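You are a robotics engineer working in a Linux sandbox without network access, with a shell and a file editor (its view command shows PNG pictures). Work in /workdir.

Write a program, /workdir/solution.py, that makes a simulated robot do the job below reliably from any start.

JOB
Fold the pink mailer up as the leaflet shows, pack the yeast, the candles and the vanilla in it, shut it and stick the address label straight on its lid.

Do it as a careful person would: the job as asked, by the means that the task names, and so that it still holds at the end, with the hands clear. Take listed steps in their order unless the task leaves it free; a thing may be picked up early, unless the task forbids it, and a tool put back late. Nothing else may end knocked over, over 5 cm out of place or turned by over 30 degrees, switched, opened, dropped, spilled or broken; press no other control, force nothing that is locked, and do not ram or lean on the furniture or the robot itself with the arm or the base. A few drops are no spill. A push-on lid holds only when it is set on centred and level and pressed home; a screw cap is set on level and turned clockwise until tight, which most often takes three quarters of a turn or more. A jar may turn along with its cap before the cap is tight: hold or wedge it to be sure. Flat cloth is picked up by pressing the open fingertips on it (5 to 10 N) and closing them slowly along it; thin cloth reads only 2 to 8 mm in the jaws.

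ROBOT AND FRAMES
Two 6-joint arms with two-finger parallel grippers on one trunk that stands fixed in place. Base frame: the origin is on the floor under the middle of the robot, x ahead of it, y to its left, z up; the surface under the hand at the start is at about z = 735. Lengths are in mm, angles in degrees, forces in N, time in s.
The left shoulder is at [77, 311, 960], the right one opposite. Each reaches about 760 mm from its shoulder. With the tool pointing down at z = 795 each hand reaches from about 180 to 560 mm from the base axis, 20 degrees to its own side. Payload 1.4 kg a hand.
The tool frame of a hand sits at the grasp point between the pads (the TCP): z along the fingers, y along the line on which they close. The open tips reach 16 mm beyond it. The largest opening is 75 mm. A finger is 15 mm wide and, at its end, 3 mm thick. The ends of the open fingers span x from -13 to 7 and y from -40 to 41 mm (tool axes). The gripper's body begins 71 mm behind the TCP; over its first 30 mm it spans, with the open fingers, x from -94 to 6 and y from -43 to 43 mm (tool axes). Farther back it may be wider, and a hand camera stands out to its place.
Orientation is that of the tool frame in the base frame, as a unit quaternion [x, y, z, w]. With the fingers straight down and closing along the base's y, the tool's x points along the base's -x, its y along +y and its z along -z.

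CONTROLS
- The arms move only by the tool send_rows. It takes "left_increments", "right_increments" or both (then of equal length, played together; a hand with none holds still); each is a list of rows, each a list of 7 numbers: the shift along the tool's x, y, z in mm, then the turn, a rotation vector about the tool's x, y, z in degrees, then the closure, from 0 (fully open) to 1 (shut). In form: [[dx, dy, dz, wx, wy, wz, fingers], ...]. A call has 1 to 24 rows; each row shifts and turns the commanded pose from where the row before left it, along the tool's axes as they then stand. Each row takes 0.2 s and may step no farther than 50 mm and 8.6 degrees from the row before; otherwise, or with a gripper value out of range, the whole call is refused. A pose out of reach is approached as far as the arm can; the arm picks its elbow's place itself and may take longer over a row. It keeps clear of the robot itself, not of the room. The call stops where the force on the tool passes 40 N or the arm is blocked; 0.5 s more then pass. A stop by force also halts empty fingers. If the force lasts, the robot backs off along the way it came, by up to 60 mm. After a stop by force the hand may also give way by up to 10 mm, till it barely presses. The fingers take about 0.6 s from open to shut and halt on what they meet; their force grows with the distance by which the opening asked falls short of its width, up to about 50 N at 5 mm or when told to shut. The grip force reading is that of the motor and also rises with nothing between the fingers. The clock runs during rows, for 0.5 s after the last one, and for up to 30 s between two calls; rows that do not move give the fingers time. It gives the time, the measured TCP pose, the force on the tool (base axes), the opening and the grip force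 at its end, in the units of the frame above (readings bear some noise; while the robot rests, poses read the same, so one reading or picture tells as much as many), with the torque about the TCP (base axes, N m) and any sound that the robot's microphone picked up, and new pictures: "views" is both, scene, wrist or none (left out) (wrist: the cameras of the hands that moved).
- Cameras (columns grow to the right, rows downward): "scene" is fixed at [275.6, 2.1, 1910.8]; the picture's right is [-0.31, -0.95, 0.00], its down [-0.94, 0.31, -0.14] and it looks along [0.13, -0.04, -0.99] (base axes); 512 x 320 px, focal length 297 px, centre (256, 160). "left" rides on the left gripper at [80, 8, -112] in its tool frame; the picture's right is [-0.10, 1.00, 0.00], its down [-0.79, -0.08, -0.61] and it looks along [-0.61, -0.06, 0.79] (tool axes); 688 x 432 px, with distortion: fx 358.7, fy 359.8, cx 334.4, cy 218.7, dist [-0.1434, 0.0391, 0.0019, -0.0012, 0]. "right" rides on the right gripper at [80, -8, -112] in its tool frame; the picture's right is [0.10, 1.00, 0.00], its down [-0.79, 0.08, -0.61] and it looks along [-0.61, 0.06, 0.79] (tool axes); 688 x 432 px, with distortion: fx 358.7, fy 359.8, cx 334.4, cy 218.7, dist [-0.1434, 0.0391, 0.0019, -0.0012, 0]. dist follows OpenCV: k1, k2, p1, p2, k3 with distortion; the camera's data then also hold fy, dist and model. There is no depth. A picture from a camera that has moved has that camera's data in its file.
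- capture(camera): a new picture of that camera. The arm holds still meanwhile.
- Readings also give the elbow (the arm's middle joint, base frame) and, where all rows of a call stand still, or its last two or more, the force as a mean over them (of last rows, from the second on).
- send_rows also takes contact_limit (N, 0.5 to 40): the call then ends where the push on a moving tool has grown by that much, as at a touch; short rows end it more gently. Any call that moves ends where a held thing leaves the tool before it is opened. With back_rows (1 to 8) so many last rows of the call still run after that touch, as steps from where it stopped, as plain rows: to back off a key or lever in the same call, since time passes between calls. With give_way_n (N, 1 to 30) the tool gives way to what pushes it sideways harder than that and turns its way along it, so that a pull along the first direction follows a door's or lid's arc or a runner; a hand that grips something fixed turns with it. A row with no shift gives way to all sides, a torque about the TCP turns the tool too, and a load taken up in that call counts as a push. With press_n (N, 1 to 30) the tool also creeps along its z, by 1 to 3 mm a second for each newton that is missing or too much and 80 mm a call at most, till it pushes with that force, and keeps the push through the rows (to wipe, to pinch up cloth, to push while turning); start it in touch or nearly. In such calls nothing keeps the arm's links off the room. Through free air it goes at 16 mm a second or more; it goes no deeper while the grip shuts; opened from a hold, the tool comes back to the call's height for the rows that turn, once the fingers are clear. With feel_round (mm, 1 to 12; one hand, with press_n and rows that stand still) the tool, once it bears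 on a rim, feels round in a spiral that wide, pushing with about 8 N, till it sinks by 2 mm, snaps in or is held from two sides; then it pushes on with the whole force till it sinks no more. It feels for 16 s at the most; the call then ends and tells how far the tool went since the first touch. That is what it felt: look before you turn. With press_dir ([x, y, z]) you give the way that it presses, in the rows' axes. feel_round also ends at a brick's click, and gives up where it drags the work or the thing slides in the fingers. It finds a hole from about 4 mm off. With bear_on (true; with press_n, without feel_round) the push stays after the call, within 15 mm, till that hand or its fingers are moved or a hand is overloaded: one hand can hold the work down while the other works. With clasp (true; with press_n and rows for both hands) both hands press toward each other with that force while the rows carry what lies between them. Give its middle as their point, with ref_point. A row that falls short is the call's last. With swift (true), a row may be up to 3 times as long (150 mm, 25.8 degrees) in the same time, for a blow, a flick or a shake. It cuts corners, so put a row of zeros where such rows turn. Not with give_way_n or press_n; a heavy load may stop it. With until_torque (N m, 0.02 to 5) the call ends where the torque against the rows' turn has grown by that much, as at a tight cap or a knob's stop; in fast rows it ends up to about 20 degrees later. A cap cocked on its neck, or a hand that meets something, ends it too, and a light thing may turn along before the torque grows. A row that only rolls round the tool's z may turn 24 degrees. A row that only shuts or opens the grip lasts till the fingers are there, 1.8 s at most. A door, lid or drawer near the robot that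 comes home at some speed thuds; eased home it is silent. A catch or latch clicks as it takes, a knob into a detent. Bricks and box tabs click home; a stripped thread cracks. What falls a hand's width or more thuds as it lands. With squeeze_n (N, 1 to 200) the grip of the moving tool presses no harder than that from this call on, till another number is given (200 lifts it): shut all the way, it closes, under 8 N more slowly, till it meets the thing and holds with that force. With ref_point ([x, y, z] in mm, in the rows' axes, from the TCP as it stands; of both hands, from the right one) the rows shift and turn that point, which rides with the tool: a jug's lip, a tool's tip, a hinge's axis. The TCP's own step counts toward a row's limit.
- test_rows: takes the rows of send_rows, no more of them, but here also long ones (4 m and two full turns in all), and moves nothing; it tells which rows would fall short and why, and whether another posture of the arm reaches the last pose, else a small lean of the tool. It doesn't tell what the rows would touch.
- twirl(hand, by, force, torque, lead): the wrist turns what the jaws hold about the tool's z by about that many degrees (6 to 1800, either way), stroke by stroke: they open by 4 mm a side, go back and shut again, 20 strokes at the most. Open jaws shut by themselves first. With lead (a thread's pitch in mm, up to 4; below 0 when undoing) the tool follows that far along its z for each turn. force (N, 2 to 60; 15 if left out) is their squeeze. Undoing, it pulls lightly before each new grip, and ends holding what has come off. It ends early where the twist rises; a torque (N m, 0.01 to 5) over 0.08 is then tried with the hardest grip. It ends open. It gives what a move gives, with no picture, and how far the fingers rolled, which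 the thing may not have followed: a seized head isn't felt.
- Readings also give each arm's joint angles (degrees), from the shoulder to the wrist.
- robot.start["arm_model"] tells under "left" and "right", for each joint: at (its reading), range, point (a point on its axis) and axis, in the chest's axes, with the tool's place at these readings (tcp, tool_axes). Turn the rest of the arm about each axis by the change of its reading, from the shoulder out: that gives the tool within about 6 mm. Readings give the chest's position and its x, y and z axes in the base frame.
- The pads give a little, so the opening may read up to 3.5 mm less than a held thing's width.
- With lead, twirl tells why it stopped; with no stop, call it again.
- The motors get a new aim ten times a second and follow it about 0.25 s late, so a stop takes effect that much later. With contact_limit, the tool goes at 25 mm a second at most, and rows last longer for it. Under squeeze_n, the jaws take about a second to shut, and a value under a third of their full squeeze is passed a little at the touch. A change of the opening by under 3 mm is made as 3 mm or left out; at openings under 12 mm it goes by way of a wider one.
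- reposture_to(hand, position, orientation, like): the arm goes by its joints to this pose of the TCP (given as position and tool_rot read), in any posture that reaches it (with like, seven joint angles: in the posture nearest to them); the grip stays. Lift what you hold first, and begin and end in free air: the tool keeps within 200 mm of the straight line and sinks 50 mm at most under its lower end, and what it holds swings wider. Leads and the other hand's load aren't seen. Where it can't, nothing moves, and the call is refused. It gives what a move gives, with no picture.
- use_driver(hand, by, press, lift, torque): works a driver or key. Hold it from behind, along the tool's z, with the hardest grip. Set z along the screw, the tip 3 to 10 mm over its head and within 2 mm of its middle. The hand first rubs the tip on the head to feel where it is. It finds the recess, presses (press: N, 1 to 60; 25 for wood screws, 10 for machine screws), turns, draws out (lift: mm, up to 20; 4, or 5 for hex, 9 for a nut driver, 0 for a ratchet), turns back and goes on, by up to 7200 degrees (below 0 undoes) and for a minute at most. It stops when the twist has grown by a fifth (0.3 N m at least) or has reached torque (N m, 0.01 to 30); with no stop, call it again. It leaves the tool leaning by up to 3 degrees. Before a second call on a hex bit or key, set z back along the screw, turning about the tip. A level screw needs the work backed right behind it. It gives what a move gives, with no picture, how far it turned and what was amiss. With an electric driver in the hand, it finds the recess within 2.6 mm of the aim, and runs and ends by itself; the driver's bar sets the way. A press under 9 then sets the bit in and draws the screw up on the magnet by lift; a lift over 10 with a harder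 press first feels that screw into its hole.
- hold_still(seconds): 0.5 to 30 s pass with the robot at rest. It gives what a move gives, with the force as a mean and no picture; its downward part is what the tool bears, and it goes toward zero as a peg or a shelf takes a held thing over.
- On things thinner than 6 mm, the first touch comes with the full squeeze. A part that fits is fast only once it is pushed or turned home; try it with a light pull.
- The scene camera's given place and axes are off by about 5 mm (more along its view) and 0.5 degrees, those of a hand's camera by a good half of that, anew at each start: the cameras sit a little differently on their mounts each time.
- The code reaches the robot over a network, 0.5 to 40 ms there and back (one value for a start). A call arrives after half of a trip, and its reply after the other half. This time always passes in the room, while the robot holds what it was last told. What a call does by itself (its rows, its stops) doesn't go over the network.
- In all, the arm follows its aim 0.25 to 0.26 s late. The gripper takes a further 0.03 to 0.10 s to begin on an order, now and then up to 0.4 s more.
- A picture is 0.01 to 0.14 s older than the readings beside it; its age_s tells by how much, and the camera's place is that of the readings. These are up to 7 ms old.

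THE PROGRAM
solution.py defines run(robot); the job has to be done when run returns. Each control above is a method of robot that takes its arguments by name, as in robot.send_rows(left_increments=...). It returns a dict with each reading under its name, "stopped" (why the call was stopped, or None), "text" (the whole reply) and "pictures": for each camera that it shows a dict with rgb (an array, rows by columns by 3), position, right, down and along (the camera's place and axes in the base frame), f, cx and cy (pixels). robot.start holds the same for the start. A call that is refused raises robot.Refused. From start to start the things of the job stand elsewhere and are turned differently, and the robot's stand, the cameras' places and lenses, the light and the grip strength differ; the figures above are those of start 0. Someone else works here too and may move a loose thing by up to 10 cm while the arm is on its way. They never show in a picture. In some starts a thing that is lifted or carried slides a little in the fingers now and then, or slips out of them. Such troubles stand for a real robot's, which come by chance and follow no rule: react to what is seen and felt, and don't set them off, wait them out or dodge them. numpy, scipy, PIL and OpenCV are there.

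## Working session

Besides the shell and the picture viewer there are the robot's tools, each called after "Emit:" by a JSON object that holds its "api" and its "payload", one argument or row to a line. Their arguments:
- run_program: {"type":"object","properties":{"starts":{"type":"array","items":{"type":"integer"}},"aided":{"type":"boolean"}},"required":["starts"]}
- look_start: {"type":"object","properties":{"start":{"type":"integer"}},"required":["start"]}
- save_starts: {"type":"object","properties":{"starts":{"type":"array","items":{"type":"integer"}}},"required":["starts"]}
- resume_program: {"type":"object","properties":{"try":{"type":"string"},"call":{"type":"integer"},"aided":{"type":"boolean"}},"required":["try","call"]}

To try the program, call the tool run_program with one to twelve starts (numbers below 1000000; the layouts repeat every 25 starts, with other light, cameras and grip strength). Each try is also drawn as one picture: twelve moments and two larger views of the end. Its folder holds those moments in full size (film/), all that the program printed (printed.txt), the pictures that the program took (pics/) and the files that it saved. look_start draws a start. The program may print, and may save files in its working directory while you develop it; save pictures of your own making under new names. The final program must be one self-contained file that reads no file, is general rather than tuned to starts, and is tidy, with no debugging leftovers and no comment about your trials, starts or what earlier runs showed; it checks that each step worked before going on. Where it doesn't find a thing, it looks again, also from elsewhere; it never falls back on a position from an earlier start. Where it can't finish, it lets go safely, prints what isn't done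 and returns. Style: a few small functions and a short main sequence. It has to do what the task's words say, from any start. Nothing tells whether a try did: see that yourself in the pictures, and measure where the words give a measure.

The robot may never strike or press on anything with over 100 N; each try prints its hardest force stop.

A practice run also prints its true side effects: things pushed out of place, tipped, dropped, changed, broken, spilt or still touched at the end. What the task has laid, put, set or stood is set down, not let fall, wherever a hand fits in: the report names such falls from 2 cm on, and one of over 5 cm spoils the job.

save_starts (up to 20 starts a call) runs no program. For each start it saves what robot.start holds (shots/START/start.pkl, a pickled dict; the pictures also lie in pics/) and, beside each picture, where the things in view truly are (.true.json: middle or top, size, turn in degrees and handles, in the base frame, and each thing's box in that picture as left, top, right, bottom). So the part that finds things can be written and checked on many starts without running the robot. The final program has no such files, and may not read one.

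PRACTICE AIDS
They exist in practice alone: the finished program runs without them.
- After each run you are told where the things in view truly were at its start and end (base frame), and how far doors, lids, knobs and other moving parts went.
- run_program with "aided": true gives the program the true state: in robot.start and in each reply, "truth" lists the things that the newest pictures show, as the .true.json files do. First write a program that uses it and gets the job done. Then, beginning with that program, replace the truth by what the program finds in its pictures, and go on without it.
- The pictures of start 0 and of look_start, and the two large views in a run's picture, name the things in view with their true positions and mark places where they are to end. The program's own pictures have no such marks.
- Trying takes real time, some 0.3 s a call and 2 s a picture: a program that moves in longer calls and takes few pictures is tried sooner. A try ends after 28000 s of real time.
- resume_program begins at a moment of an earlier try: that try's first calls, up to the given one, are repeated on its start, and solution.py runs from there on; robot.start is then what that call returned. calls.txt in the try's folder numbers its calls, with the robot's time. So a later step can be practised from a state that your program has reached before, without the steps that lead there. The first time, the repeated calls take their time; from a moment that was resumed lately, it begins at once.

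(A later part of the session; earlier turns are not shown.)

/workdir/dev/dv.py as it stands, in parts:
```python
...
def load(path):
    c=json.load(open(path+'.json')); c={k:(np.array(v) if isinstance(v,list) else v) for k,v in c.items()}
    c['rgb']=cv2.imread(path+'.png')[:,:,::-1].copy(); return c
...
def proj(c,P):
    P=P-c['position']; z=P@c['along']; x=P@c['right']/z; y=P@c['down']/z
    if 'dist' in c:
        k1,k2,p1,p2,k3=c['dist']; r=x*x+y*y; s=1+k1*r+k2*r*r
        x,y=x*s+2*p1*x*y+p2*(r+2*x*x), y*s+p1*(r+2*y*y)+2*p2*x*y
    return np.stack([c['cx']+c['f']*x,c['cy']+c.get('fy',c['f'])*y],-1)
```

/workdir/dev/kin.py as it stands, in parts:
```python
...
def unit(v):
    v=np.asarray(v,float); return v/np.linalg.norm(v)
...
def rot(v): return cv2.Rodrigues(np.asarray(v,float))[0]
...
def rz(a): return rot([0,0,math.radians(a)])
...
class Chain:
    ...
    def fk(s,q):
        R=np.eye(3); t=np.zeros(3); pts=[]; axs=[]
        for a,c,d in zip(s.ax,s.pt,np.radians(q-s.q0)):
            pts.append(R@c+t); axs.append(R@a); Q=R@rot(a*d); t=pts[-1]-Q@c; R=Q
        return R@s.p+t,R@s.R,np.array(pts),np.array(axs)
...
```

```bash
cd /workdir; cat > dev/calfit.py <<'E'
import sys,pickle; sys.path.insert(0,'/workdir/dev')
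from kin import *; from dv import *
from scipy.ndimage import map_coordinates
from scipy.optimize import least_squares
half=[(-130.5,12),(-130.5,95),(-128,97),(-126,127),(-112,152.5),(-66,152.5),(-63,152.5),(-63,167),(-58.5,167),(-55.5,241),(55.5,241),(58.5,167),(63,167),(63,152.5),(66,152.5),(112,152.5),(126,127),(128,97),(131,93),(138,108.5),(147,120),(156,129),(183,146.5),(221,146.5),(241.5,88),(248,87.5),(250,82.3),(290,82.3),(304,76.5),(310.5,62)]
poly=np.array(half+[(x,-y) for x,y in half[::-1]])
def samples(poly,step=6):
    P=[];T=[]
    for a,b in zip(poly,np.roll(poly,-1,0)):
        L=np.linalg.norm(b-a)
        if L<13 or (abs(a[0]+130.5)<1 and a[1]*b[1]<0): continue
        n=int(L/step)
        for s in (np.arange(n)+1)/(n+1): P.append(a+(b-a)*s); T.append((b-a)/L)
    P=np.array(P);T=np.array(T); N=np.stack([-T[:,1],T[:,0]],1)
    return np.c_[P,np.zeros(len(P))],np.c_[N,np.zeros(len(P))]
SP,SN=samples(poly)
def pinkness(rgb):
    r=cv2.GaussianBlur(rgb.astype('f4'),(0,0),0.7); return (r[...,0]+r[...,2]-2*r[...,1])/(r.sum(2)+60), r.max(2)
def moved(c,d,piv):
    c=dict(c); R=rot(d[3:]/300); c['position']=piv+R@(c['position']-piv)+d[:3]
    for k in('right','down','along'): c[k]=R@c[k]
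    return c
def fit(c,P,N,piv):
    m,br=pinkness(c['rgb']); d=np.zeros(6)
    for rng_,sc in [(40,14),(30,8),(20,4),(10,2),(5,1),(4,.7),(4,.7)]:
        cc=moved(c,d,piv); uv=proj(cc,P); n=proj(cc,P+N)-uv
        t=proj(cc,P+np.cross(N,[0,0,1]))-uv; t/=np.linalg.norm(t,axis=1)[:,None]; n-=t*(n*t).sum(1)[:,None]; n/=np.linalg.norm(n,axis=1)[:,None]
        V=P-cc['position']; ok=(V@cc['along']>0.62*np.linalg.norm(V,axis=1))&(uv>3).all(1)&(uv<np.array(m.shape[::-1])-4).all(1)
        s=np.arange(-rng_-4,rng_+4.1,0.5); G=uv[:,None]+n[:,None]*s[None,:,None]
        M=map_coordinates(m,[G[...,1],G[...,0]],order=1,mode='nearest'); B=map_coordinates(br,[G[...,1],G[...,0]],order=1,mode='constant')
        g=(M[:,6:-10]-M[:,10:-6])*(B[:,16:]>90)*(B[:,:-16]>90)*(M[:,:-16]-M[:,16:]>0.06); s=s[8:-8]
        k=(g*np.exp(-.5*(s/rng_)**2)).argmax(1); i=np.arange(len(k)); ok&=(g[i,k]>0.04)&(k>0)&(k<len(s)-1)
        w=np.maximum(g-0.5*g[i,k][:,None],0)*(abs(s[None]-s[k][:,None])<2.1); off=(w*s).sum(1)/(w.sum(1)+1e-9)
        Q=(uv+n*off[:,None])[ok]
        f=lambda d:((proj(moved(c,d,piv),P[ok])-Q)*n[ok]).sum(1)
        for _ in range(4):
            r=f(d); Jm=np.stack([(f(d+e*.1)-r)*10 for e in np.eye(6)],1); W=1/(1+(r/sc)**2)/sc**2
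            H=Jm.T@(Jm*W[:,None]); pr=np.diag(1/np.r_[6,6,6,18,18,18]**2)*(1 if sc<3 else 4)
            d=d-np.linalg.solve(H+pr,Jm.T@(W*r)+pr@d)
    r=f(d); return d,(abs(r)<1).sum(),ok.sum(),np.sqrt(np.diag(np.linalg.inv(H+pr))),H
if __name__=='__main__':
    run=sys.argv[1]; st,log=pickle.load(open(f'runs/{run}/cal.pkl','rb')); m=[t for t in st['truth'] if t['name']=='pink mailer'][0]
    R=rz(m['yaw']+90); P=SP@R.T+np.r_[m['centre'][:2],738]; N=SN@R.T; out=[]; ims=[]
    for h,p,Rc,r in log:
        c=r['pictures'][h]; pm=np.array(r[h+'_position']); d,ni,no,sd,H=fit(c,P,N,pm)
        Rm=Rot.from_quat(r[h+'_tool_rot']).as_matrix(); q=np.array(r[h+'_joint angles'])[J]
        ch=Chain(st['arm_model'][h]); pf,Rf=ch.fk(q)[:2]
        print(h[0],q.round(0),'dp',d[:3],'drot',np.degrees(d[3:]/300),'tool',Rm.T@np.degrees(d[3:]/300),ni,no,'sd %.1f'%sd[:3].max(),'fk %.1f'%np.linalg.norm(pf-pm))
        out.append((h,q,pm,Rm,d,H,ni,no))
        im=c['rgb'][:,:,::-1].copy()
        for u in proj(moved(c,d,pm),P): 
            if abs(u).max()<2000: cv2.circle(im,tuple(np.int32(u+.5)),2,(255,0,0),-1)
        ims.append(cv2.resize(im,None,fx=.4,fy=.4,interpolation=cv2.INTER_AREA))
    pickle.dump((st['arm_model'],out),open(f'tmp/{run}.fit','wb'))
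    cv2.imwrite('tmp/a.png',np.vstack([np.hstack(ims[i*6:i*6+6]) for i in (0,1,4,5)]))
E
python3 dev/calfit.py 005_start1 >/dev/null; python3 dev/calfit.py 005_start17
```

```text
l [31. 36. 93. 26. 81. 33.] dp [ 4.   5.1 -7.6] drot [2.3 2.5 1.9] tool [-2.9  1.9 -1.9] 114 115 sd 0.5 fk 0.2
l [ 25.  28. 113.  18.  58.  10.] dp [ 2.4  0.3 -8.3] drot [2.7 2.9 1.5] tool [-2.1  2.3 -2.8] 132 135 sd 0.4 fk 0.3
l [19. 57. 66. 74. 59. 92.] dp [ 0.3  2.5 -7.4] drot [2.7 2.4 0. ] tool [-2.4 -1.8 -2.1] 54 54 sd 0.5 fk 0.3
l [ 49.  15. 116.  30. 103.  79.] dp [ 9.2  9.7 -8. ] drot [2.5 1.3 1.8] tool [-3.2 -0.6 -0.9] 134 156 sd 0.4 fk 0.3
l [32. 38. 78. 50. 83. 80.] dp [ 3.6  5.3 -9.1] drot [2.5 2.4 1.3] tool [-3.4 -0.6 -1.5] 123 129 sd 0.3 fk 0.3
l [ 48.  63.  29.  81. 100.  59.] dp [ 5.4 10.  -7.6] drot [2.9 0.8 1.8] tool [-3.3  0.2 -1.2] 135 147 sd 0.7 fk 0.4
l [ 26.  -8. 143.  14.  75. 110.] dp [  7.5   4.9 -12. ] drot [1.5 3.3 1.3] tool [-2.8 -1.7 -2.1] 140 147 sd 0.7 fk 0.5
l [ 35.  15. 110.  35.  75.  81.] dp [ 7.3  6.8 -9.1] drot [2.7 2.6 1.7] tool [-3.3 -0.7 -2.3] 154 159 sd 0.5 fk 0.5
l [ 35.  13. 115.  34.  82.  53.] dp [ 6.9  7.1 -8.4] drot [2.7 2.2 1.7] tool [-3.3  0.7 -1.8] 157 166 sd 0.3 fk 0.4
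l [ 48.  62.  46.  71. 117.  16.] dp [ 6.9  8.  -3.1] drot [2.3 0.  1.4] tool [-2.1  1.6 -0.4] 92 92 sd 0.7 fk 0.4
l [41. 39. 90. 33. 82. 88.] dp [  4.8   7.3 -11.3] drot [2.9 2.2 1.4] tool [-3.4 -1.1 -1.6] 109 118 sd 0.3 fk 0.3
l [ 22.  52.  49.  72.  55. -28.] dp [-1.1 -1.4 -7. ] drot [2.7 2.6 1. ] tool [-0.3  2.8 -2.6] 155 159 sd 0.4 fk 0.4
l [19. 52. 73. 56. 61. 88.] dp [  0.8   1.4 -10.1] drot [2.6 3.2 0.6] tool [-3.2 -1.3 -2.4] 79 80 sd 0.3 fk 0.2
l [19. 47. 75. 67. 59. 76.] dp [ 2.9  3.7 -8.7] drot [2.3 2.9 0.5] tool [-2.8 -0.4 -2.4] 77 82 sd 0.4 fk 0.3
l [ 30.  32.  73.  66.  68. -70.] dp [ 0.1  2.3 -7.1] drot [3.1 2.2 1.7] tool [ 1.9  2.6 -2.6] 149 150 sd 1.1 fk 0.5
l [ 41.  32.  80.  46.  77. -23.] dp [ 1.5  3.9 -9.4] drot [2.9 1.6 2.2] tool [-0.7  3.2 -2.2] 139 147 sd 0.6 fk 0.3
l [ 36.  29. 114.   2.  88.  47.] dp [  4.    3.3 -10. ] drot [2.1 2.4 1.7] tool [-3.1  1.3 -1.3] 118 119 sd 0.6 fk 0.2
l [ 50.  33. 103.  19. 109.  75.] dp [ 8.9  8.1 -9.6] drot [2.4 1.1 2.1] tool [-3.2 -0.7 -0.7] 118 131 sd 0.7 fk 0.6
l [ 18.  20. 126.  20.  68. 107.] dp [  4.3   3.1 -10.2] drot [1.8 3.4 1.1] tool [-2.7 -1.8 -2.2] 86 99 sd 0.3 fk 0.5
l [19. 54. 60. 60. 72. 95.] dp [  2.6   4.9 -10.2] drot [2.1 3.2 1.4] tool [-3.  -1.3 -2.4] 85 90 sd 0.4 fk 0.4
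l [ 62.   2. 123.  32. 108. -23.] dp [ 7.5  3.9 -7.8] drot [2.7 0.  2.2] tool [-0.8  3.3 -0.7] 154 156 sd 0.8 fk 0.2
l [ 31.  43.  74.  56.  75. -83.] dp [-1.3  3.5 -6.2] drot [2.7 1.7 1.2] tool [ 2.3  1.9 -1.7] 134 138 sd 0.2 fk 0.4
r [43. 30. 79. 69. 91. 11.] dp [ 4.   3.7 -3.8] drot [-0.6 -1.5 -0.6] tool [ 1.3 -1.   0.6] 160 173 sd 0.7 fk 0.2
r [ 5. 46. 80. 55. 65. 44.] dp [ 0.4  0.6 -6. ] drot [-1.4 -0.6 -0. ] tool [ 0.7 -1.4 -0.2] 119 123 sd 0.2 fk 0.3
r [ 24.  41.  72.  61.  77. -30.] dp [ 2.3  3.5 -4.7] drot [-1.1 -0.9 -0.7] tool [1.5 0.3 0.5] 143 150 sd 0.3 fk 0.6
r [12. 27. 95. 55. 77. 59.] dp [ 1.2  0.1 -4.7] drot [-1.4 -0.7 -0.2] tool [ 0.4 -1.6  0. ] 134 138 sd 0.3 fk 0.4
r [ 49.  63.  44.  64. 114. -42.] dp [ 1.3  3.6 -3.9] drot [-0.5 -1.2 -0.7] tool [1.1 0.7 0.6] 83 87 sd 0.4 fk 0.7
r [ 30.   8. 132.  14.  92.  65.] dp [ 3.4  0.4 -1.7] drot [-0.9 -1.1 -0.7] tool [ 0.1 -1.5  0. ] 142 150 sd 0.3 fk 0.5
r [ 4. 31. 86. 71. 58. 67.] dp [ 0.2  0.8 -7.5] drot [-1.4 -0.7  0.1] tool [ 0.  -1.6 -0.2] 146 150 sd 0.5 fk 0.4
r [ 58.  -9. 134.  29. 109. -12.] dp [ 3.6  6.7 -1.4] drot [-0.1 -1.4 -0.9] tool [ 1.6 -0.2  0.5] 117 121 sd 1.2 fk 0.6
r [ 58.   8. 114.  32. 106. -14.] dp [ 2.   6.1 -1. ] drot [-0.  -1.3 -0.7] tool [ 1.4 -0.3  0.3] 111 117 sd 1.1 fk 0.2
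r [ 24.  43.  82.  70.  87. 105.] dp [ 1.6 -2.3 -4.2] drot [-0.3 -1.5 -0. ] tool [-1.4 -0.5  0.2] 87 91 sd 0.6 fk 0.5
r [ 17.  38.  83.  53.  69. -75.] dp [-0.4  5.9 -3.7] drot [-1.1 -0.9 -0.2] tool [ 0.9  1.1 -0.1] 142 148 sd 0.2 fk 0.4
r [20. 47. 69. 62. 85. 79.] dp [ 0.5 -2.6 -5.2] drot [-1.1 -1.1 -0.4] tool [-0.4 -1.5  0.3] 98 106 sd 0.3 fk 0.3
r [ 18.  39.  85.  39.  75. -14.] dp [ 2.5  3.4 -4.5] drot [-0.9 -0.9 -0.4] tool [ 1.3 -0.3 -0.1] 128 132 sd 0.4 fk 0.6
r [ -4.  29. 110.  34.  47.  44.] dp [ 1.2  2.6 -5.6] drot [-1.6 -0.1 -0.3] tool [ 1.  -1.2 -0.1] 123 125 sd 0.3 fk 0.4
r [ 45.  32.  83.  54.  90. -39.] dp [ 2.3  5.4 -2.7] drot [-0.7 -1.1 -0.7] tool [1.3 0.6 0.4] 125 125 sd 0.7 fk 0.3
r [  9.   2. 132.  32.  68.  85.] dp [ 1.5  0.  -4.3] drot [-1.3 -0.6 -0.4] tool [-0.3 -1.5 -0.1] 120 126 sd 0.5 fk 0.4
r [ 30.  21. 107.  38.  80. -20.] dp [ 3.7  3.2 -2.2] drot [-0.8 -1.  -0.8] tool [ 1.5 -0.1  0.4] 134 157 sd 0.4 fk 0.3
r [21. 31. 96. 34. 62. 34.] dp [ 1.9  1.8 -4. ] drot [-1.1 -0.8 -0.5] tool [ 1.  -1.1 -0.1] 109 113 sd 0.8 fk 0.3
r [ 52.  -5. 130.  24. 102. 104.] dp [ 3.2  1.5 -0.9] drot [-0.5 -1.  -1.1] tool [-0.5 -1.4  0.4] 149 155 sd 0.7 fk 0.4
r [ 64.  23.  94.  53. 127.  10.] dp [ 3.8  4.8 -2.1] drot [ 0.1 -1.6 -0.7] tool [ 1.4 -0.7  0.9] 124 139 sd 0.8 fk 0.2
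r [ 33.  30.  98.  29. 101.  65.] dp [ 2.2 -0.5 -1.7] drot [-0.6 -1.1 -0.5] tool [ 0.  -1.4  0.2] 111 113 sd 0.7 fk 0.4
r [ 58.  47.  86.  43. 123. -39.] dp [ 3.   3.8 -2. ] drot [-0.2 -1.2 -0.4] tool [1.  0.6 0.5] 77 77 sd 0.6 fk 0.5
```

View /workdir/tmp/a.png

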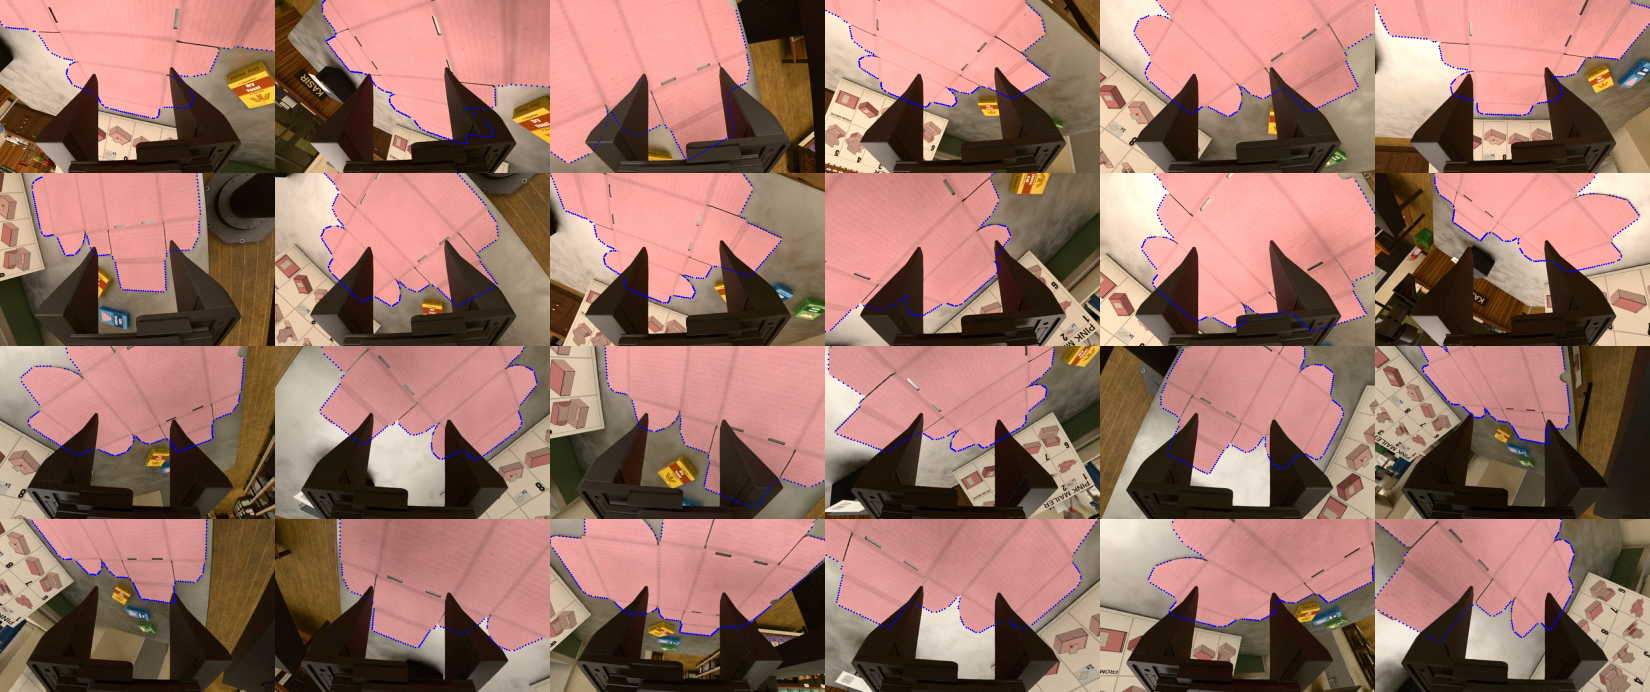

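```bash
cd /workdir; cat > dev/calmodel.py <<'E'
import sys,pickle; sys.path.insert(0,'/workdir/dev')
from kin import *
from scipy.optimize import least_squares
np.set_printoptions(precision=2)
def grav(ch,q):
    p,R,pts,axs=ch.fk(q)
    coms=[(1,(pts[1]+pts[2])/2,1.2),(2,(pts[2]+pts[3])/2,.9),(3,(pts[3]+pts[4])/2,.4),(4,pts[5],.35),(5,p+R@[-35,0,-95],.7)]
    return np.array([sum(axs[j]@np.cross(c-pts[j],[0,0,-9.81*m])/1000 for k,c,m in coms if k>=j) for j in range(6)])
for run in sys.argv[1:]:
    am,out=pickle.load(open(f'tmp/{run}.fit','rb'))
    for h in('left','right'):
        ch=Chain(am[h]); D=[o for o in out if o[0]==h and o[6]>50]
        A=[];y=[]
        for _,q,pm,Rm,d,H,ni,no in D:
            p,R,pts,axs=ch.fk(q); Jm=np.hstack([np.cross(axs,p-pts),300*axs]).T*np.pi/180; g=grav(ch,q)
            cam=R@[80,0,-112]
            M=np.zeros((6,6)); M[:3,:3]=R; M[3:,3:]=R*300*np.pi/180; M[:3,3:]=np.cross(R.T,-cam).T*np.pi/180
            W=np.zeros((6,4)); W[:3,:3]=np.eye(3); W[:3,3]=np.cross([0,0,1],p-[390,-50,738])*np.pi/180; W[5,3]=300*np.pi/180
            A.append(np.hstack([Jm,M,W,(Jm*g)[:,1:],(Jm*np.tanh(g/0.05))[:,4:]])); y.append(d)
        A=np.array(A); y=np.array(y)
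        sd=np.r_[[3]*6,[2.5]*3,[.3]*3,.5,.5,.3,.3,[.2,.2,.5,1,1],.3,.3]
        for name,n in(('off',16),('sag',21),('lash',23)):
            a=A[:,:,:n].reshape(-1,n); x=np.linalg.solve(a.T@a/.5**2+np.diag(1/sd[:n]**2),a.T@y.ravel()/.5**2)
            r=(y-A[:,:,:n]@x); print(run,h,name,'rms',r.std(0),'\n    ',x[:6],x[6:12],x[12:16],x[16:])
E
python3 dev/calmodel.py 005_start17 005_start1
```

```text
005_start17 left off rms [1.16 1.17 0.99 1.05 1.14 1.21] 
     [-0.39  0.57 -0.58  2.65  1.44  1.8 ] [-2.55 -0.76  4.91 -0.41  0.19  0.01] [ 3.15 -2.91  0.11 -0.89] []
005_start17 left sag rms [1.08 1.05 1.02 0.85 0.81 1.18] 
     [-0.32  1.04 -1.71  2.61  1.51  1.91] [-2.69 -0.52  5.36 -0.4   0.17 -0.  ] [ 2.25 -1.95  0.4  -0.92] [-0.02  0.14  0.57 -0.4   0.04]
005_start17 left lash rms [1.07 1.06 1.02 0.86 0.81 1.17] 
     [-0.32  1.05 -1.72  2.61  1.51  1.9 ] [-2.68 -0.52  5.34 -0.4   0.18 -0.  ] [ 2.26 -1.96  0.4  -0.91] [-0.02  0.15  0.56 -0.21  0.09 -0.04 -0.01]
005_start17 right off rms [0.91 0.89 0.91 0.96 0.87 0.95] 
     [ 0.57  0.09  0.2  -0.83  1.31  0.14] [-2.16  0.17  2.66  0.02 -0.01 -0.  ] [-0.23  0.17  0.37 -0.7 ] []
005_start17 right sag rms [0.73 0.88 0.82 0.83 0.86 0.9 ] 
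     [ 0.58 -0.48 -0.36 -0.74  1.28  0.16] [-2.32  0.08  3.63  0.07 -0.01 -0.  ] [-0.23  0.17  0.22 -0.71] [0.05 0.11 0.42 0.19 1.4 ]
005_start17 right lash rms [0.73 0.88 0.82 0.83 0.87 0.87] 
     [ 0.58 -0.48 -0.36 -0.72  1.29  0.16] [-2.3   0.08  3.65  0.06 -0.02 -0.  ] [-0.22  0.18  0.21 -0.71] [ 0.05  0.1   0.43  0.21  0.05 -0.01  0.16]
005_start1 left off rms [1.31 1.2  1.19 0.88 0.93 0.91] 
     [-1.76  0.67 -0.09  2.19 -2.61  0.23] [-1.01 -0.8  -0.06 -0.19  0.2   0.02] [ 1.52 -1.42  0.1  -0.38] []
005_start1 left sag rms [1.2  1.06 1.21 0.78 0.51 0.88] 
     [-1.75  0.55 -1.03  2.13 -2.65  0.29] [-1.12 -0.65  1.36 -0.2   0.19  0.02] [ 1.18 -1.05  0.23 -0.4 ] [0.   0.15 0.69 0.45 1.3 ]
005_start1 left lash rms [1.2  1.06 1.21 0.79 0.48 0.86] 
     [-1.75  0.55 -1.02  2.14 -2.64  0.31] [-1.12 -0.64  1.38 -0.2   0.18  0.02] [ 1.18 -1.05  0.23 -0.41] [0.   0.15 0.69 0.33 0.16 0.02 0.16]
005_start1 right off rms [1.02 1.05 1.12 0.86 1.22 1.2 ] 
     [-1.34  0.47 -0.19  3.41 -0.46  0.95] [-6.74  0.32  8.    0.16  0.09 -0.  ] [ 6.66  4.31 -0.1   1.51] []
005_start1 right sag rms [0.83 0.98 1.12 0.84 0.61 1.13] 
     [-1.32  0.56 -1.02  3.58 -0.46  0.95] [-6.68  0.16  9.71  0.12  0.14  0.  ] [5.93 3.77 0.35 1.48] [-0.    0.09  0.72  0.58  1.67]
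005_start1 right lash rms [0.83 0.98 1.12 0.84 0.65 1.08] 
     [-1.32  0.56 -0.98  3.6  -0.46  0.96] [-6.66  0.15  9.73  0.12  0.14  0.  ] [5.97 3.8  0.34 1.48] [-0.    0.07  0.73  0.44  0.01  0.03  0.2 ]
```

```bash
cd /workdir; sed -i 's/    r=f(d); return d,(abs(r)<1).sum(),ok.sum(),np.sqrt(np.diag(np.linalg.inv(H+pr))),H/    r=f(d); return d,(abs(r)<1).sum(),ok.sum(),np.sqrt(np.diag(np.linalg.inv(H+pr))),(np.nonzero(ok)[0],Q,n[ok],{k:v for k,v in c.items() if k!="rgb"})/; s/pickle.dump((st\[.arm_model.\],out)/pickle.dump((st["arm_model"],out,m)/' dev/calfit.py; python3 dev/calfit.py 005_start1 >/dev/null; python3 dev/calfit.py 005_start17 > /dev/null
cat > dev/ba.py <<'E'
import sys,pickle; sys.path.insert(0,'/workdir/dev')
from calfit import *
np.set_printoptions(precision=2)
def grav(ch,q):
    p,R,pts,axs=ch.fk(q)
    coms=[(1,(pts[1]+pts[2])/2,1.2),(2,(pts[2]+pts[3])/2,.9),(3,(pts[3]+pts[4])/2,.4),(4,pts[5],.35),(5,p+R@[-35,0,-95],.7)]
    return np.array([sum(axs[j]@np.cross(c-pts[j],[0,0,-9.81*m])/1000 for k,c,m in coms if k>=j) for j in range(6)])
names=dict(dq=[3]*6,cam=[3]*3,camr=[.4]*3,base=[5]*3,baser=[.5]*2,sag=[.3,.3,1,1,1],f=[1,1],c=[2,2],link=[2,2,2,2],k=[.02])
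allres={}
def solve(run,h,use,verbose=True):
    am,out,m=pickle.load(open(f'tmp/{run}.fit','rb')); ch=Chain(am[h]); D=[o for o in out if o[0]==h and o[6]>50]
    Rb=rz(m['yaw']+90); P=SP@Rb.T+np.r_[m['centre'][:2],738]; G=[grav(ch,o[1]) for o in D]
    sd=np.concatenate([names[k] for k in use])
    def un(x):
        r={k:np.zeros(len(v)) for k,v in names.items()}; i=0
        for k in use: r[k]=x[i:i+len(names[k])]; i+=len(names[k])
        return r
    def res(x,sep=False):
        a=un(x); o_=[]
        for (_,q,pm,Rm,d,(idx,Q,n,c),ni,no),g in zip(D,G):
            p0,R0=ch.fk(q)[:2]; p,R,pts,axs=ch.fk(q+a['dq']+g*np.r_[0,a['sag']])
            for j in range(3): p=p+a['link'][j]*unit(pts[j+2]-pts[j+1])
            p=p+a['link'][3]*axs[2]
            B=rot(np.radians(np.r_[a['baser'],0])); p=B@(p-pts[0])+pts[0]+a['base']; R=B@R
            c=dict(c); Rc=R@rot(np.radians(a['camr']))@R0.T
            c['position']=p+R@(R0.T@(c['position']-p0)+a['cam'])
            for k in('right','down','along'): c[k]=Rc@c[k]
            c['f']*=1+a['f'][0]/100; c['fy']*=1+a['f'][0]/100+a['f'][1]/1000; c['cx']+=a['c'][0]; c['cy']+=a['c'][1]; c['dist']=c['dist']+[a['k'][0],0,0,0,0]
            o_.append(((proj(c,P[idx])-Q)*n).sum(1))
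        return o_ if sep else np.r_[np.concatenate(o_),x/sd]
    s=least_squares(res,np.zeros(len(sd)),x_scale=sd,loss='soft_l1',f_scale=1)
    r=res(s.x,True)
    print(run,h,'mad %.2f'%(1.48*np.median(abs(np.concatenate(r)))),' '.join(f'{k}{un(s.x)[k]}' for k in use))
    for o,rr in zip(D,r):
        for i,v in zip(o[5][0],rr): allres.setdefault(i,[]).append(v)
for use in (['dq','cam','camr','base','sag'],['dq','cam','camr','base','sag','f','c','k'],list(names)):
    allres.clear()
    for run in ('005_start17','005_start1'):
        for h in('left','right'): solve(run,h,use)
print(' '.join('(%d,%d)%.1f'%(*SP[i,:2],np.median(allres[i])) for i in sorted(allres) if i%3==0))
E
python3 dev/ba.py
```

```text
005_start17 left mad 1.13 dq[ 0.71 -1.01  0.21  2.93  1.3   2.06] cam[-1.4  -0.42  6.58] camr[-0.3   0.02 -0.01] base[13.55  2.17 -2.7 ] sag[ 0.06 -0.04  0.65  0.5   2.83]
005_start17 right mad 0.88 dq[-0.01 -1.72  0.72 -0.9   1.25  0.18] cam[-1.77  0.48  4.44] camr[ 0.1  -0.11  0.11] base[-0.53  4.13 -0.18] sag[0.12 0.04 0.68 0.75 2.75]
005_start1 left mad 1.13 dq[-1.08 -0.89  0.05  2.96 -2.68  0.29] cam[0.54 0.07 2.82] camr[-0.    0.01 -0.06] base[ 8.74  2.41 -3.87] sag[ 0.06 -0.03  0.7   1.09  1.31]
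005_start1 right mad 0.87 dq[ 0.47 -1.92  1.44  3.08 -0.71  1.07] cam[-6.56  0.14  9.27] camr[0.15 0.07 0.01] base[20.47 -5.06 -1.95] sag[ 0.11 -0.02  0.72  1.28  0.4 ]
005_start17 left mad 1.08 dq[ 0.66 -1.31  0.4   3.08  1.31  2.03] cam[-1.17 -0.32  3.43] camr[-0.34 -0.16 -0.02] base[13.32  1.7  -4.87] sag[ 0.08 -0.08  0.58  0.13  1.66] f[ 0.8 -3.7] c[0.54 2.28] k[-0.]
005_start17 right mad 0.86 dq[ 0.01 -2.    0.72 -0.66  1.25  0.23] cam[-1.66 -0.07  2.76] camr[ 0.2  -0.19  0.14] base[-0.51  4.09 -2.14] sag[0.13 0.01 0.71 0.55 1.23] f[ 0.6  -3.32] c[-1.38  1.02] k[-0.]
005_start1 left mad 1.09 dq[-1.08 -1.6   0.46  3.21 -2.7   0.36] cam[ 0.87  0.25 -1.62] camr[-0.1   0.   -0.05] base[ 9.38  1.78 -7.53] sag[ 0.1  -0.09  0.61  0.68 -1.83] f[ 0.93 -7.16] c[0.74 1.64] k[0.]
005_start1 right mad 0.84 dq[ 0.45 -2.3   1.64  3.32 -0.69  1.07] cam[-6.2  -0.13  4.79] camr[ 0.16 -0.22  0.05] base[20.51 -4.63 -5.09] sag[ 0.12 -0.07  0.65  0.77 -0.94] f[ 0.96 -4.94] c[-0.68  3.29] k[0.]
005_start17 left mad 0.90 dq[ 0.85  1.19 -0.22  2.69  1.18  2.19] cam[-1.61 -0.3   0.1 ] camr[-0.31  0.25 -0.04] base[18.71  0.06 -6.91] baser[-0.24 -0.69] sag[-0.01 -0.1   0.24  0.69  4.43] f[ 0.89 -1.01] c[ 0.05 -0.23] link[-3.34 -3.83 -5.62 -1.34] k[0.]
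005_start17 right mad 0.76 dq[ 0.08 -0.25 -0.11 -0.32  1.17  0.41] cam[-1.87 -0.54  1.19] camr[ 0.12 -0.24  0.08] base[-1.21  4.6  -4.45] baser[ 0.21 -0.71] sag[ 0.09 -0.05  0.72  0.99  2.84] f[ 0.9  -4.24] c[-1.12  2.38] link[-0.54 -1.5  -1.81 -0.81] k[-0.]
005_start1 left mad 0.83 dq[-0.93  1.13  0.01  2.71 -3.09  0.58] cam[ 0.12 -0.87 -4.5 ] camr[-0.12  0.19 -0.06] base[13.16 -2.27 -8.32] baser[ 0.29 -0.52] sag[-0.01 -0.23  0.45  0.81 -1.38] f[ 0.67 -4.18] c[-0.76  0.26] link[-3.46 -5.32 -5.5   1.16] k[0.]
005_start1 right mad 0.75 dq[ 0.46 -1.12  1.13  3.65 -0.84  1.19] cam[-5.82  0.13  3.06] camr[0.16 0.   0.04] base[19.85 -2.32 -7.08] baser[-0.06 -0.58] sag[ 0.09 -0.13  0.75  1.09  0.92] f[ 1.04 -3.76] c[-0.11  2.  ] link[-0.84 -1.84 -0.37 -1.57] k[0.]
(-130,17)0.0 (-130,35)-0.1 (-130,53)0.1 (-130,71)0.1 (-130,89)0.3 (-127,112)-0.2 (-123,132)0.0 (-114,147)0.2 (-94,152)0.5 (-77,152)1.0 (-63,162)-0.1 (-57,184)-0.7 (-57,201)-0.5 (-56,218)-0.2 (-55,235)-0.1 (-37,241)-1.0 (-20,241)0.0 (-2,241)0.6 (14,241)0.8 (32,241)-0.9 (49,241)0.8 (56,223)-0.4 (56,206)-0.5 (57,189)-0.5 (58,172)-0.4 (71,152)0.4 (89,152)0.3 (106,152)0.3 (120,137)0.2 (126,117)-0.0 (127,102)0.3 (141,112)-0.1 (165,134)-0.3 (178,143)-0.3 (199,146)0.0 (215,146)0.2 (226,130)-0.1 (232,114)-0.2 (237,98)-0.1 (261,82)0.2 (278,82)0.2 (299,78)-0.1 (310,56)-0.0 (310,38)-0.0 (310,20)-0.0 (310,2)-0.0 (310,-14)-0.1 (310,-32)-0.1 (310,-50)0.0 (306,-71)-0.2 (284,-82)-0.0 (267,-82)0.1 (239,-93)-0.1 (234,-109)-0.2 (228,-125)-0.2 (222,-141)-0.1 (204,-146)0.1 (188,-146)0.1 (169,-137)-0.2 (144,-116)0.3 (133,-98)0.8 (127,-112)0.2 (123,-132)0.3 (114,-147)0.2 (94,-152)0.5 (77,-152)0.4 (63,-162)0.3 (57,-184)-0.1 (57,-201)-0.1 (56,-218)0.1 (55,-235)0.2 (37,-241)-1.4 (20,-241)-0.1 (2,-241)0.5 (-14,-241)0.4 (-32,-241)-1.4 (-49,-241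)0.2 (-56,-223)-0.0 (-56,-206)-0.1 (-57,-189)-0.3 (-58,-172)-0.3 (-71,-152)0.2 (-89,-152)-0.1 (-106,-152)0.2 (-120,-137)-0.0 (-126,-117)-0.5 (-127,-102)-0.6 (-130,-77)0.1 (-130,-59)-0.3 (-130,-41)-0.1 (-130,-23)0.0
```

```bash
cd /workdir; ls dev runs
python3 - <<'E'
import cv2,numpy as np
ims=[cv2.imread(f'shots/{i}/pics/000_{h}.png')[130:330,170:500] for i in (0,1,2) for h in ('left','right')]
ims=[cv2.resize((255*(i/255.)**0.55).astype('u1'),None,fx=1.8,fy=1.8,interpolation=cv2.INTER_CUBIC) for i in ims]
cv2.imwrite('tmp/a.png',np.vstack([np.hstack(ims[0::2]),np.hstack(ims[1::2])]))
E
```

```text
dev:
ba.py
calfit.py
calmodel.py
dv.py
e1.py
e2.py
kin.py
lib0.py

runs:
002_start1
004_start17
005_start1
005_start17
```

View /workdir/tmp/a.png

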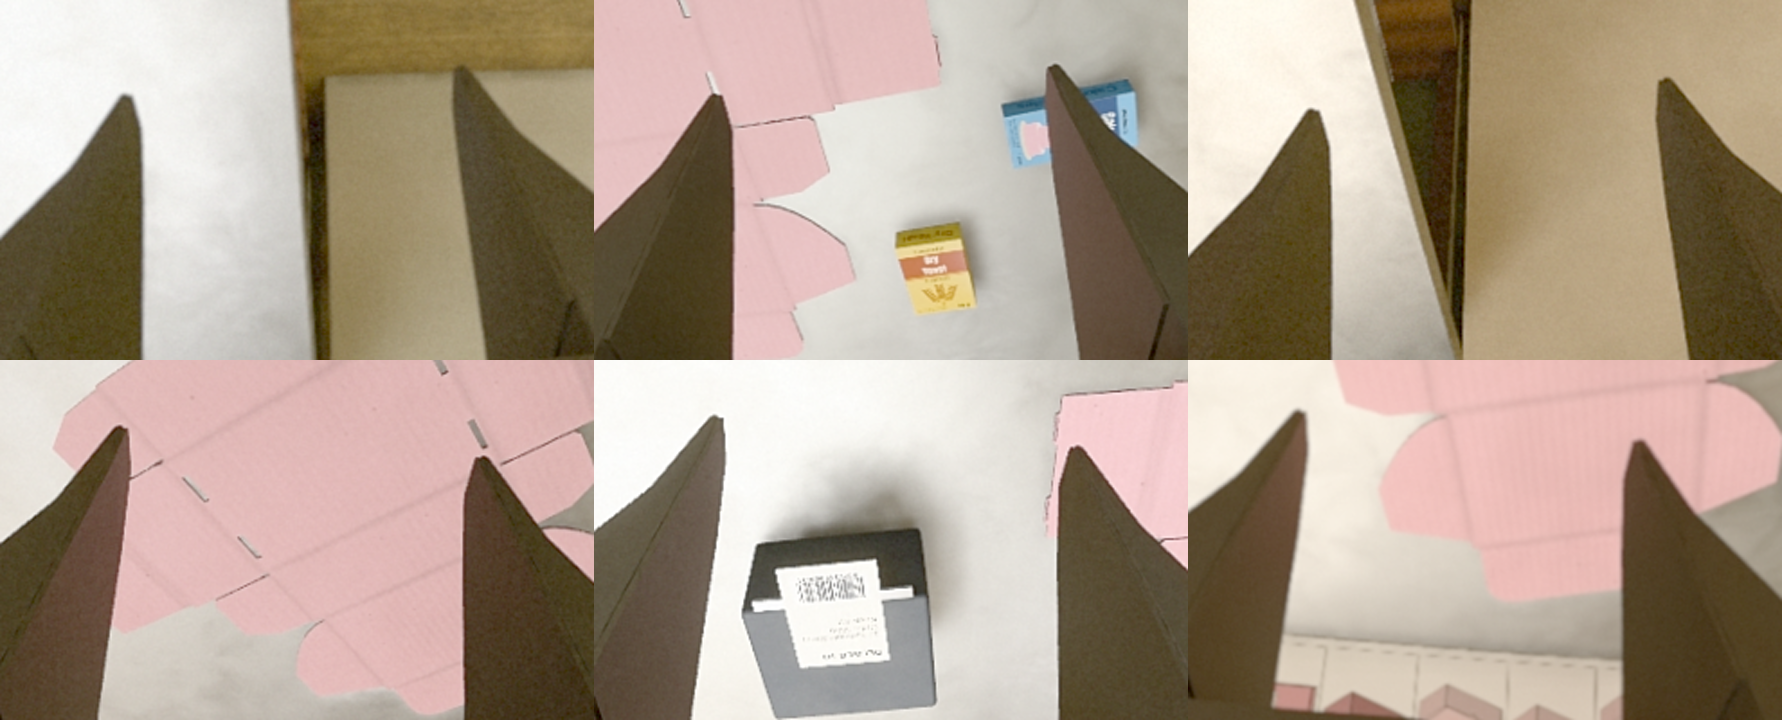

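```bash
cd /workdir; cat > tmp/tips.py <<'E'
import sys,pickle; sys.path.insert(0,'/workdir/dev')
from kin import *; from dv import *
np.set_printoptions(precision=2)
acc={}
for i in range(25):
    s=pickle.load(open(f'shots/{i}/start.pkl','rb'))
    for h in('left','right'):
        c=dict(s['pictures'][h]); p=np.array(s[h+'_position']); R=Rot.from_quat(s[h+'_tool_rot']).as_matrix()
        c['position']=R.T@(c['position']-p)
        for k in('right','down','along'): c[k]=R.T@c[k]
        if i<6: print(i,h,c['position'],c['right'],c['along'],c['f'],c['fy'],c['cx'],c['cy'],c['dist'],c['rgb'].shape,s[h+'_gripper_width'])
        g=c['rgb'].astype('f4').max(2)
        for sg in(1,-1):
            X,Z=np.meshgrid(np.arange(-60,30,.25),np.arange(-80,30,.25))
            uv=proj(c,np.stack([X,X*0+sg*37.5,Z],-1)).astype('f4')
            acc.setdefault((h,sg),[]).append(cv2.remap(g,uv[...,0],uv[...,1],cv2.INTER_LINEAR))
ims=[]
for k,v in acc.items():
    a=np.clip(np.median(np.array(v),0)*1.5,0,255).astype('u1'); a=cv2.cvtColor(a,cv2.COLOR_GRAY2BGR)
    for x in range(-60,30,10): cv2.line(a,((x+60)*4,0),((x+60)*4,440),(0,0,255) if x==0 else (255,128,0))
    for z in range(-80,30,10): cv2.line(a,(0,(z+80)*4),(360,(z+80)*4),(0,0,255) if z==0 else (255,128,0))
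    ims.append(a)
cv2.imwrite('tmp/a.png',np.hstack(ims))
E
python3 tmp/tips.py
```

```text
0 left [  79.92    9.1  -111.74] [-0.1  1.  -0. ] [-0.61 -0.06  0.79] 358.7 359.8 334.4 218.7 [-0.14  0.04  0.   -0.    0.  ] (432, 688, 3) 74.9
0 right [  80.18   -8.1  -110.59] [ 0.1  1.  -0. ] [-0.61  0.06  0.79] 358.7 359.8 334.4 218.7 [-0.14  0.04  0.   -0.    0.  ] (432, 688, 3) 74.9
1 left [  80.05    9.09 -111.7 ] [-0.1  1.   0. ] [-0.61 -0.06  0.79] 358.7 359.8 334.4 218.7 [-0.14  0.04  0.   -0.    0.  ] (432, 688, 3) 75.0
1 right [  80.75   -8.35 -110.45] [ 0.1  1.  -0. ] [-0.61  0.06  0.79] 358.7 359.8 334.4 218.7 [-0.14  0.04  0.   -0.    0.  ] (432, 688, 3) 75.0
2 left [  79.98    8.89 -111.67] [-0.1  1.  -0. ] [-0.61 -0.06  0.79] 358.7 359.8 334.4 218.7 [-0.14  0.04  0.   -0.    0.  ] (432, 688, 3) 75.1
2 right [  80.34   -8.14 -110.53] [0.1 1.  0. ] [-0.61  0.06  0.79] 358.7 359.8 334.4 218.7 [-0.14  0.04  0.   -0.    0.  ] (432, 688, 3) 75.1
3 left [  79.87    9.29 -111.37] [-0.1  1.   0. ] [-0.61 -0.06  0.79] 358.7 359.8 334.4 218.7 [-0.14  0.04  0.   -0.    0.  ] (432, 688, 3) 75.0
3 right [  80.4    -8.33 -110.6 ] [ 0.1  1.  -0. ] [-0.61  0.06  0.79] 358.7 359.8 334.4 218.7 [-0.14  0.04  0.   -0.    0.  ] (432, 688, 3) 75.0
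4 left [  80.35    9.18 -111.36] [-0.1  1.   0. ] [-0.61 -0.06  0.79] 358.7 359.8 334.4 218.7 [-0.14  0.04  0.   -0.    0.  ] (432, 688, 3) 75.0
4 right [  80.27   -8.18 -110.91] [0.1 1.  0. ] [-0.61  0.06  0.79] 358.7 359.8 334.4 218.7 [-0.14  0.04  0.   -0.    0.  ] (432, 688, 3) 75.0
5 left [  80.15    8.89 -111.51] [-0.1  1.  -0. ] [-0.61 -0.06  0.79] 358.7 359.8 334.4 218.7 [-0.14  0.04  0.   -0.    0.  ] (432, 688, 3) 75.1
5 right [  80.2    -8.09 -110.59] [0.1 1.  0. ] [-0.61  0.06  0.79] 358.7 359.8 334.4 218.7 [-0.14  0.04  0.   -0.    0.  ] (432, 688, 3) 75.1
```

View /workdir/tmp/a.png

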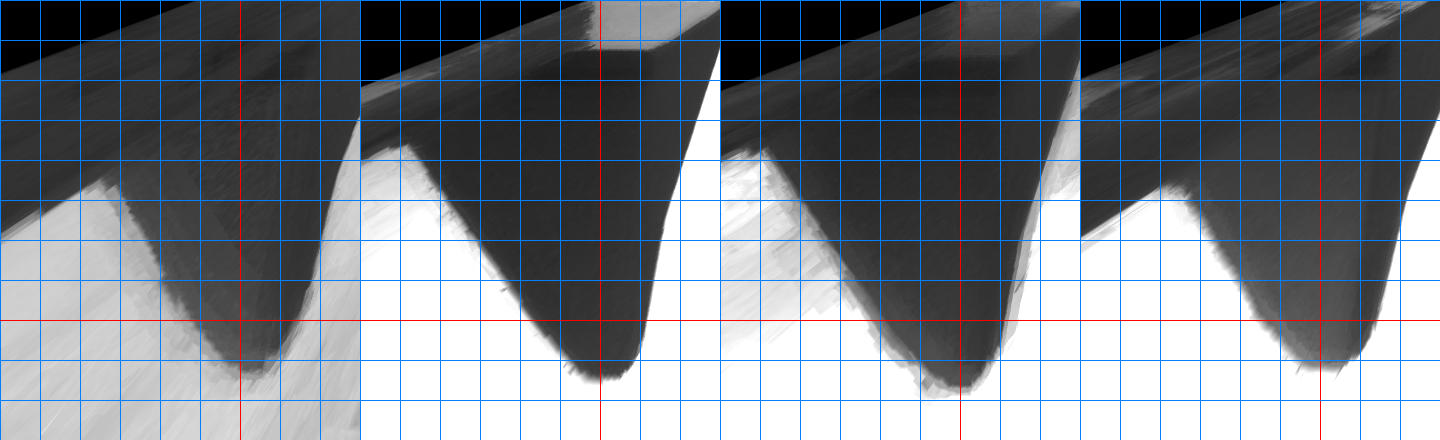

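```bash
cd /workdir; cat > tmp/tips2.py <<'E'
import sys,pickle; sys.path.insert(0,'/workdir/dev')
from kin import *; from dv import *
np.set_printoptions(precision=1)
def tip(g,uv):
    u,v=np.int32(uv); w=cv2.resize(g[v-22:v+26,u-24:u+24],None,fx=4,fy=4,interpolation=cv2.INTER_CUBIC)
    lo,hi=np.percentile(w,3),np.median(w[:40])
    if hi<2*lo+20: return None
    n,lab=cv2.connectedComponents((w<(lo+hi)/2).astype('u1')); k=np.bincount(lab[-1][lab[-1]>0]).argmax()
    vv,uu=np.nonzero(lab==k); top=np.sort(vv)[12]
    return np.array([uu[vv<top+12].mean()+.5,top+.5])/4-.5+[u-24,v-22]
res={}
for i in range(25):
    s=pickle.load(open(f'shots/{i}/start.pkl','rb'))
    for h in('left','right'):
        c=dict(s['pictures'][h]); p=np.array(s[h+'_position']); R=Rot.from_quat(s[h+'_tool_rot']).as_matrix()
        g=c['rgb'].astype('f4').max(2); o=[]
        for sg in(1,-1):
            uv=proj(c,p+R@[0,sg*39,16]); t=tip(g,uv); o+=list(t-uv) if t is not None else [np.nan]*2
        res.setdefault(h,[]).append(o)
for h in res: a=np.array(res[h]); print(h,np.nanmedian(a,0),np.nanstd(a,0)); print(a.T)
E
python3 tmp/tips2.py
```

```text
left [  4.2 -13.1  -5.3 -11. ] [4.6 5.4 6.5 5.4]
[[  1.4   1.   10.7   5.4   3.8   1.3  -0.3   nan   2.9   nan  -4.8   1.4   2.5   5.6  12.5   3.4   6.4   4.5   0.1   9.7  14.2   8.3  11.1   nan   5.4]
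 [-10.7 -11.3  -4.  -23.  -20.6 -18.5 -14.7   nan -22.4   nan  -8.2 -15.9 -16.8 -17.3  -5.6 -12.7 -11.4  -8.1  -9.9 -13.5 -16.3  -8.9 -22.9   nan -11. ]
 [ -1.9  -4.4  -2.8  -6.9  -7.9  -5.3  -6.8 -22.9  -9.7  -3.4  -9.6  -5.1  -3.7   1.1   9.2  -8.7   2.7  -6.8  -5.5  -1.1   6.4  -0.4  -6.2 -11.4 -16.8]
 [ -9.8 -10.4  -1.9  -7.  -19.1 -17.3 -14.  -23.4 -20.3  -9.8  -7.6 -14.5 -15.3 -17.1  -5.7 -11.  -10.9  -7.1  -9.5 -11.2 -15.6  -8.1 -11.   -7.1 -23.1]]
right [  2.6 -12.   -3.3 -13.5] [5.3 4.  3.6 4.6]
[[ 11.6  12.   -5.2   7.6  -0.2   5.1   0.2   nan   6.2   0.5   4.7   0.8   3.1   6.5  -5.4  -5.9   1.2   8.8   8.5  -4.2   1.8   2.1  -1.9  10.6   8.3]
 [-10.3 -16.8 -19.9 -13.5 -10.7  -7.   -7.6   nan -16.4 -10.8 -17.3  -6.8 -12.4 -17.  -19.6  -8.9 -12.9 -10.4 -12.7 -11.6 -10.4  -6.3  -9.2 -17.3 -13.1]
 [ -5.6  -4.9 -10.5  -1.4  -1.9  -5.4  -3.3  -7.1   0.7  -4.7   0.4  -1.3  -3.9   0.3 -14.2  -6.1  -0.7  -1.6  -1.9  -6.1  -1.8  -0.3  -5.7  -6.1   0.5]
 [-12.3 -18.9 -21.  -14.7 -11.2  -7.   -8.6 -19.8 -16.2 -12.6 -19.5  -7.  -13.8 -18.4 -21.4  -7.9 -13.5 -11.9 -15.1 -12.2 -10.5  -6.4  -9.3 -19.2 -13.6]]
```

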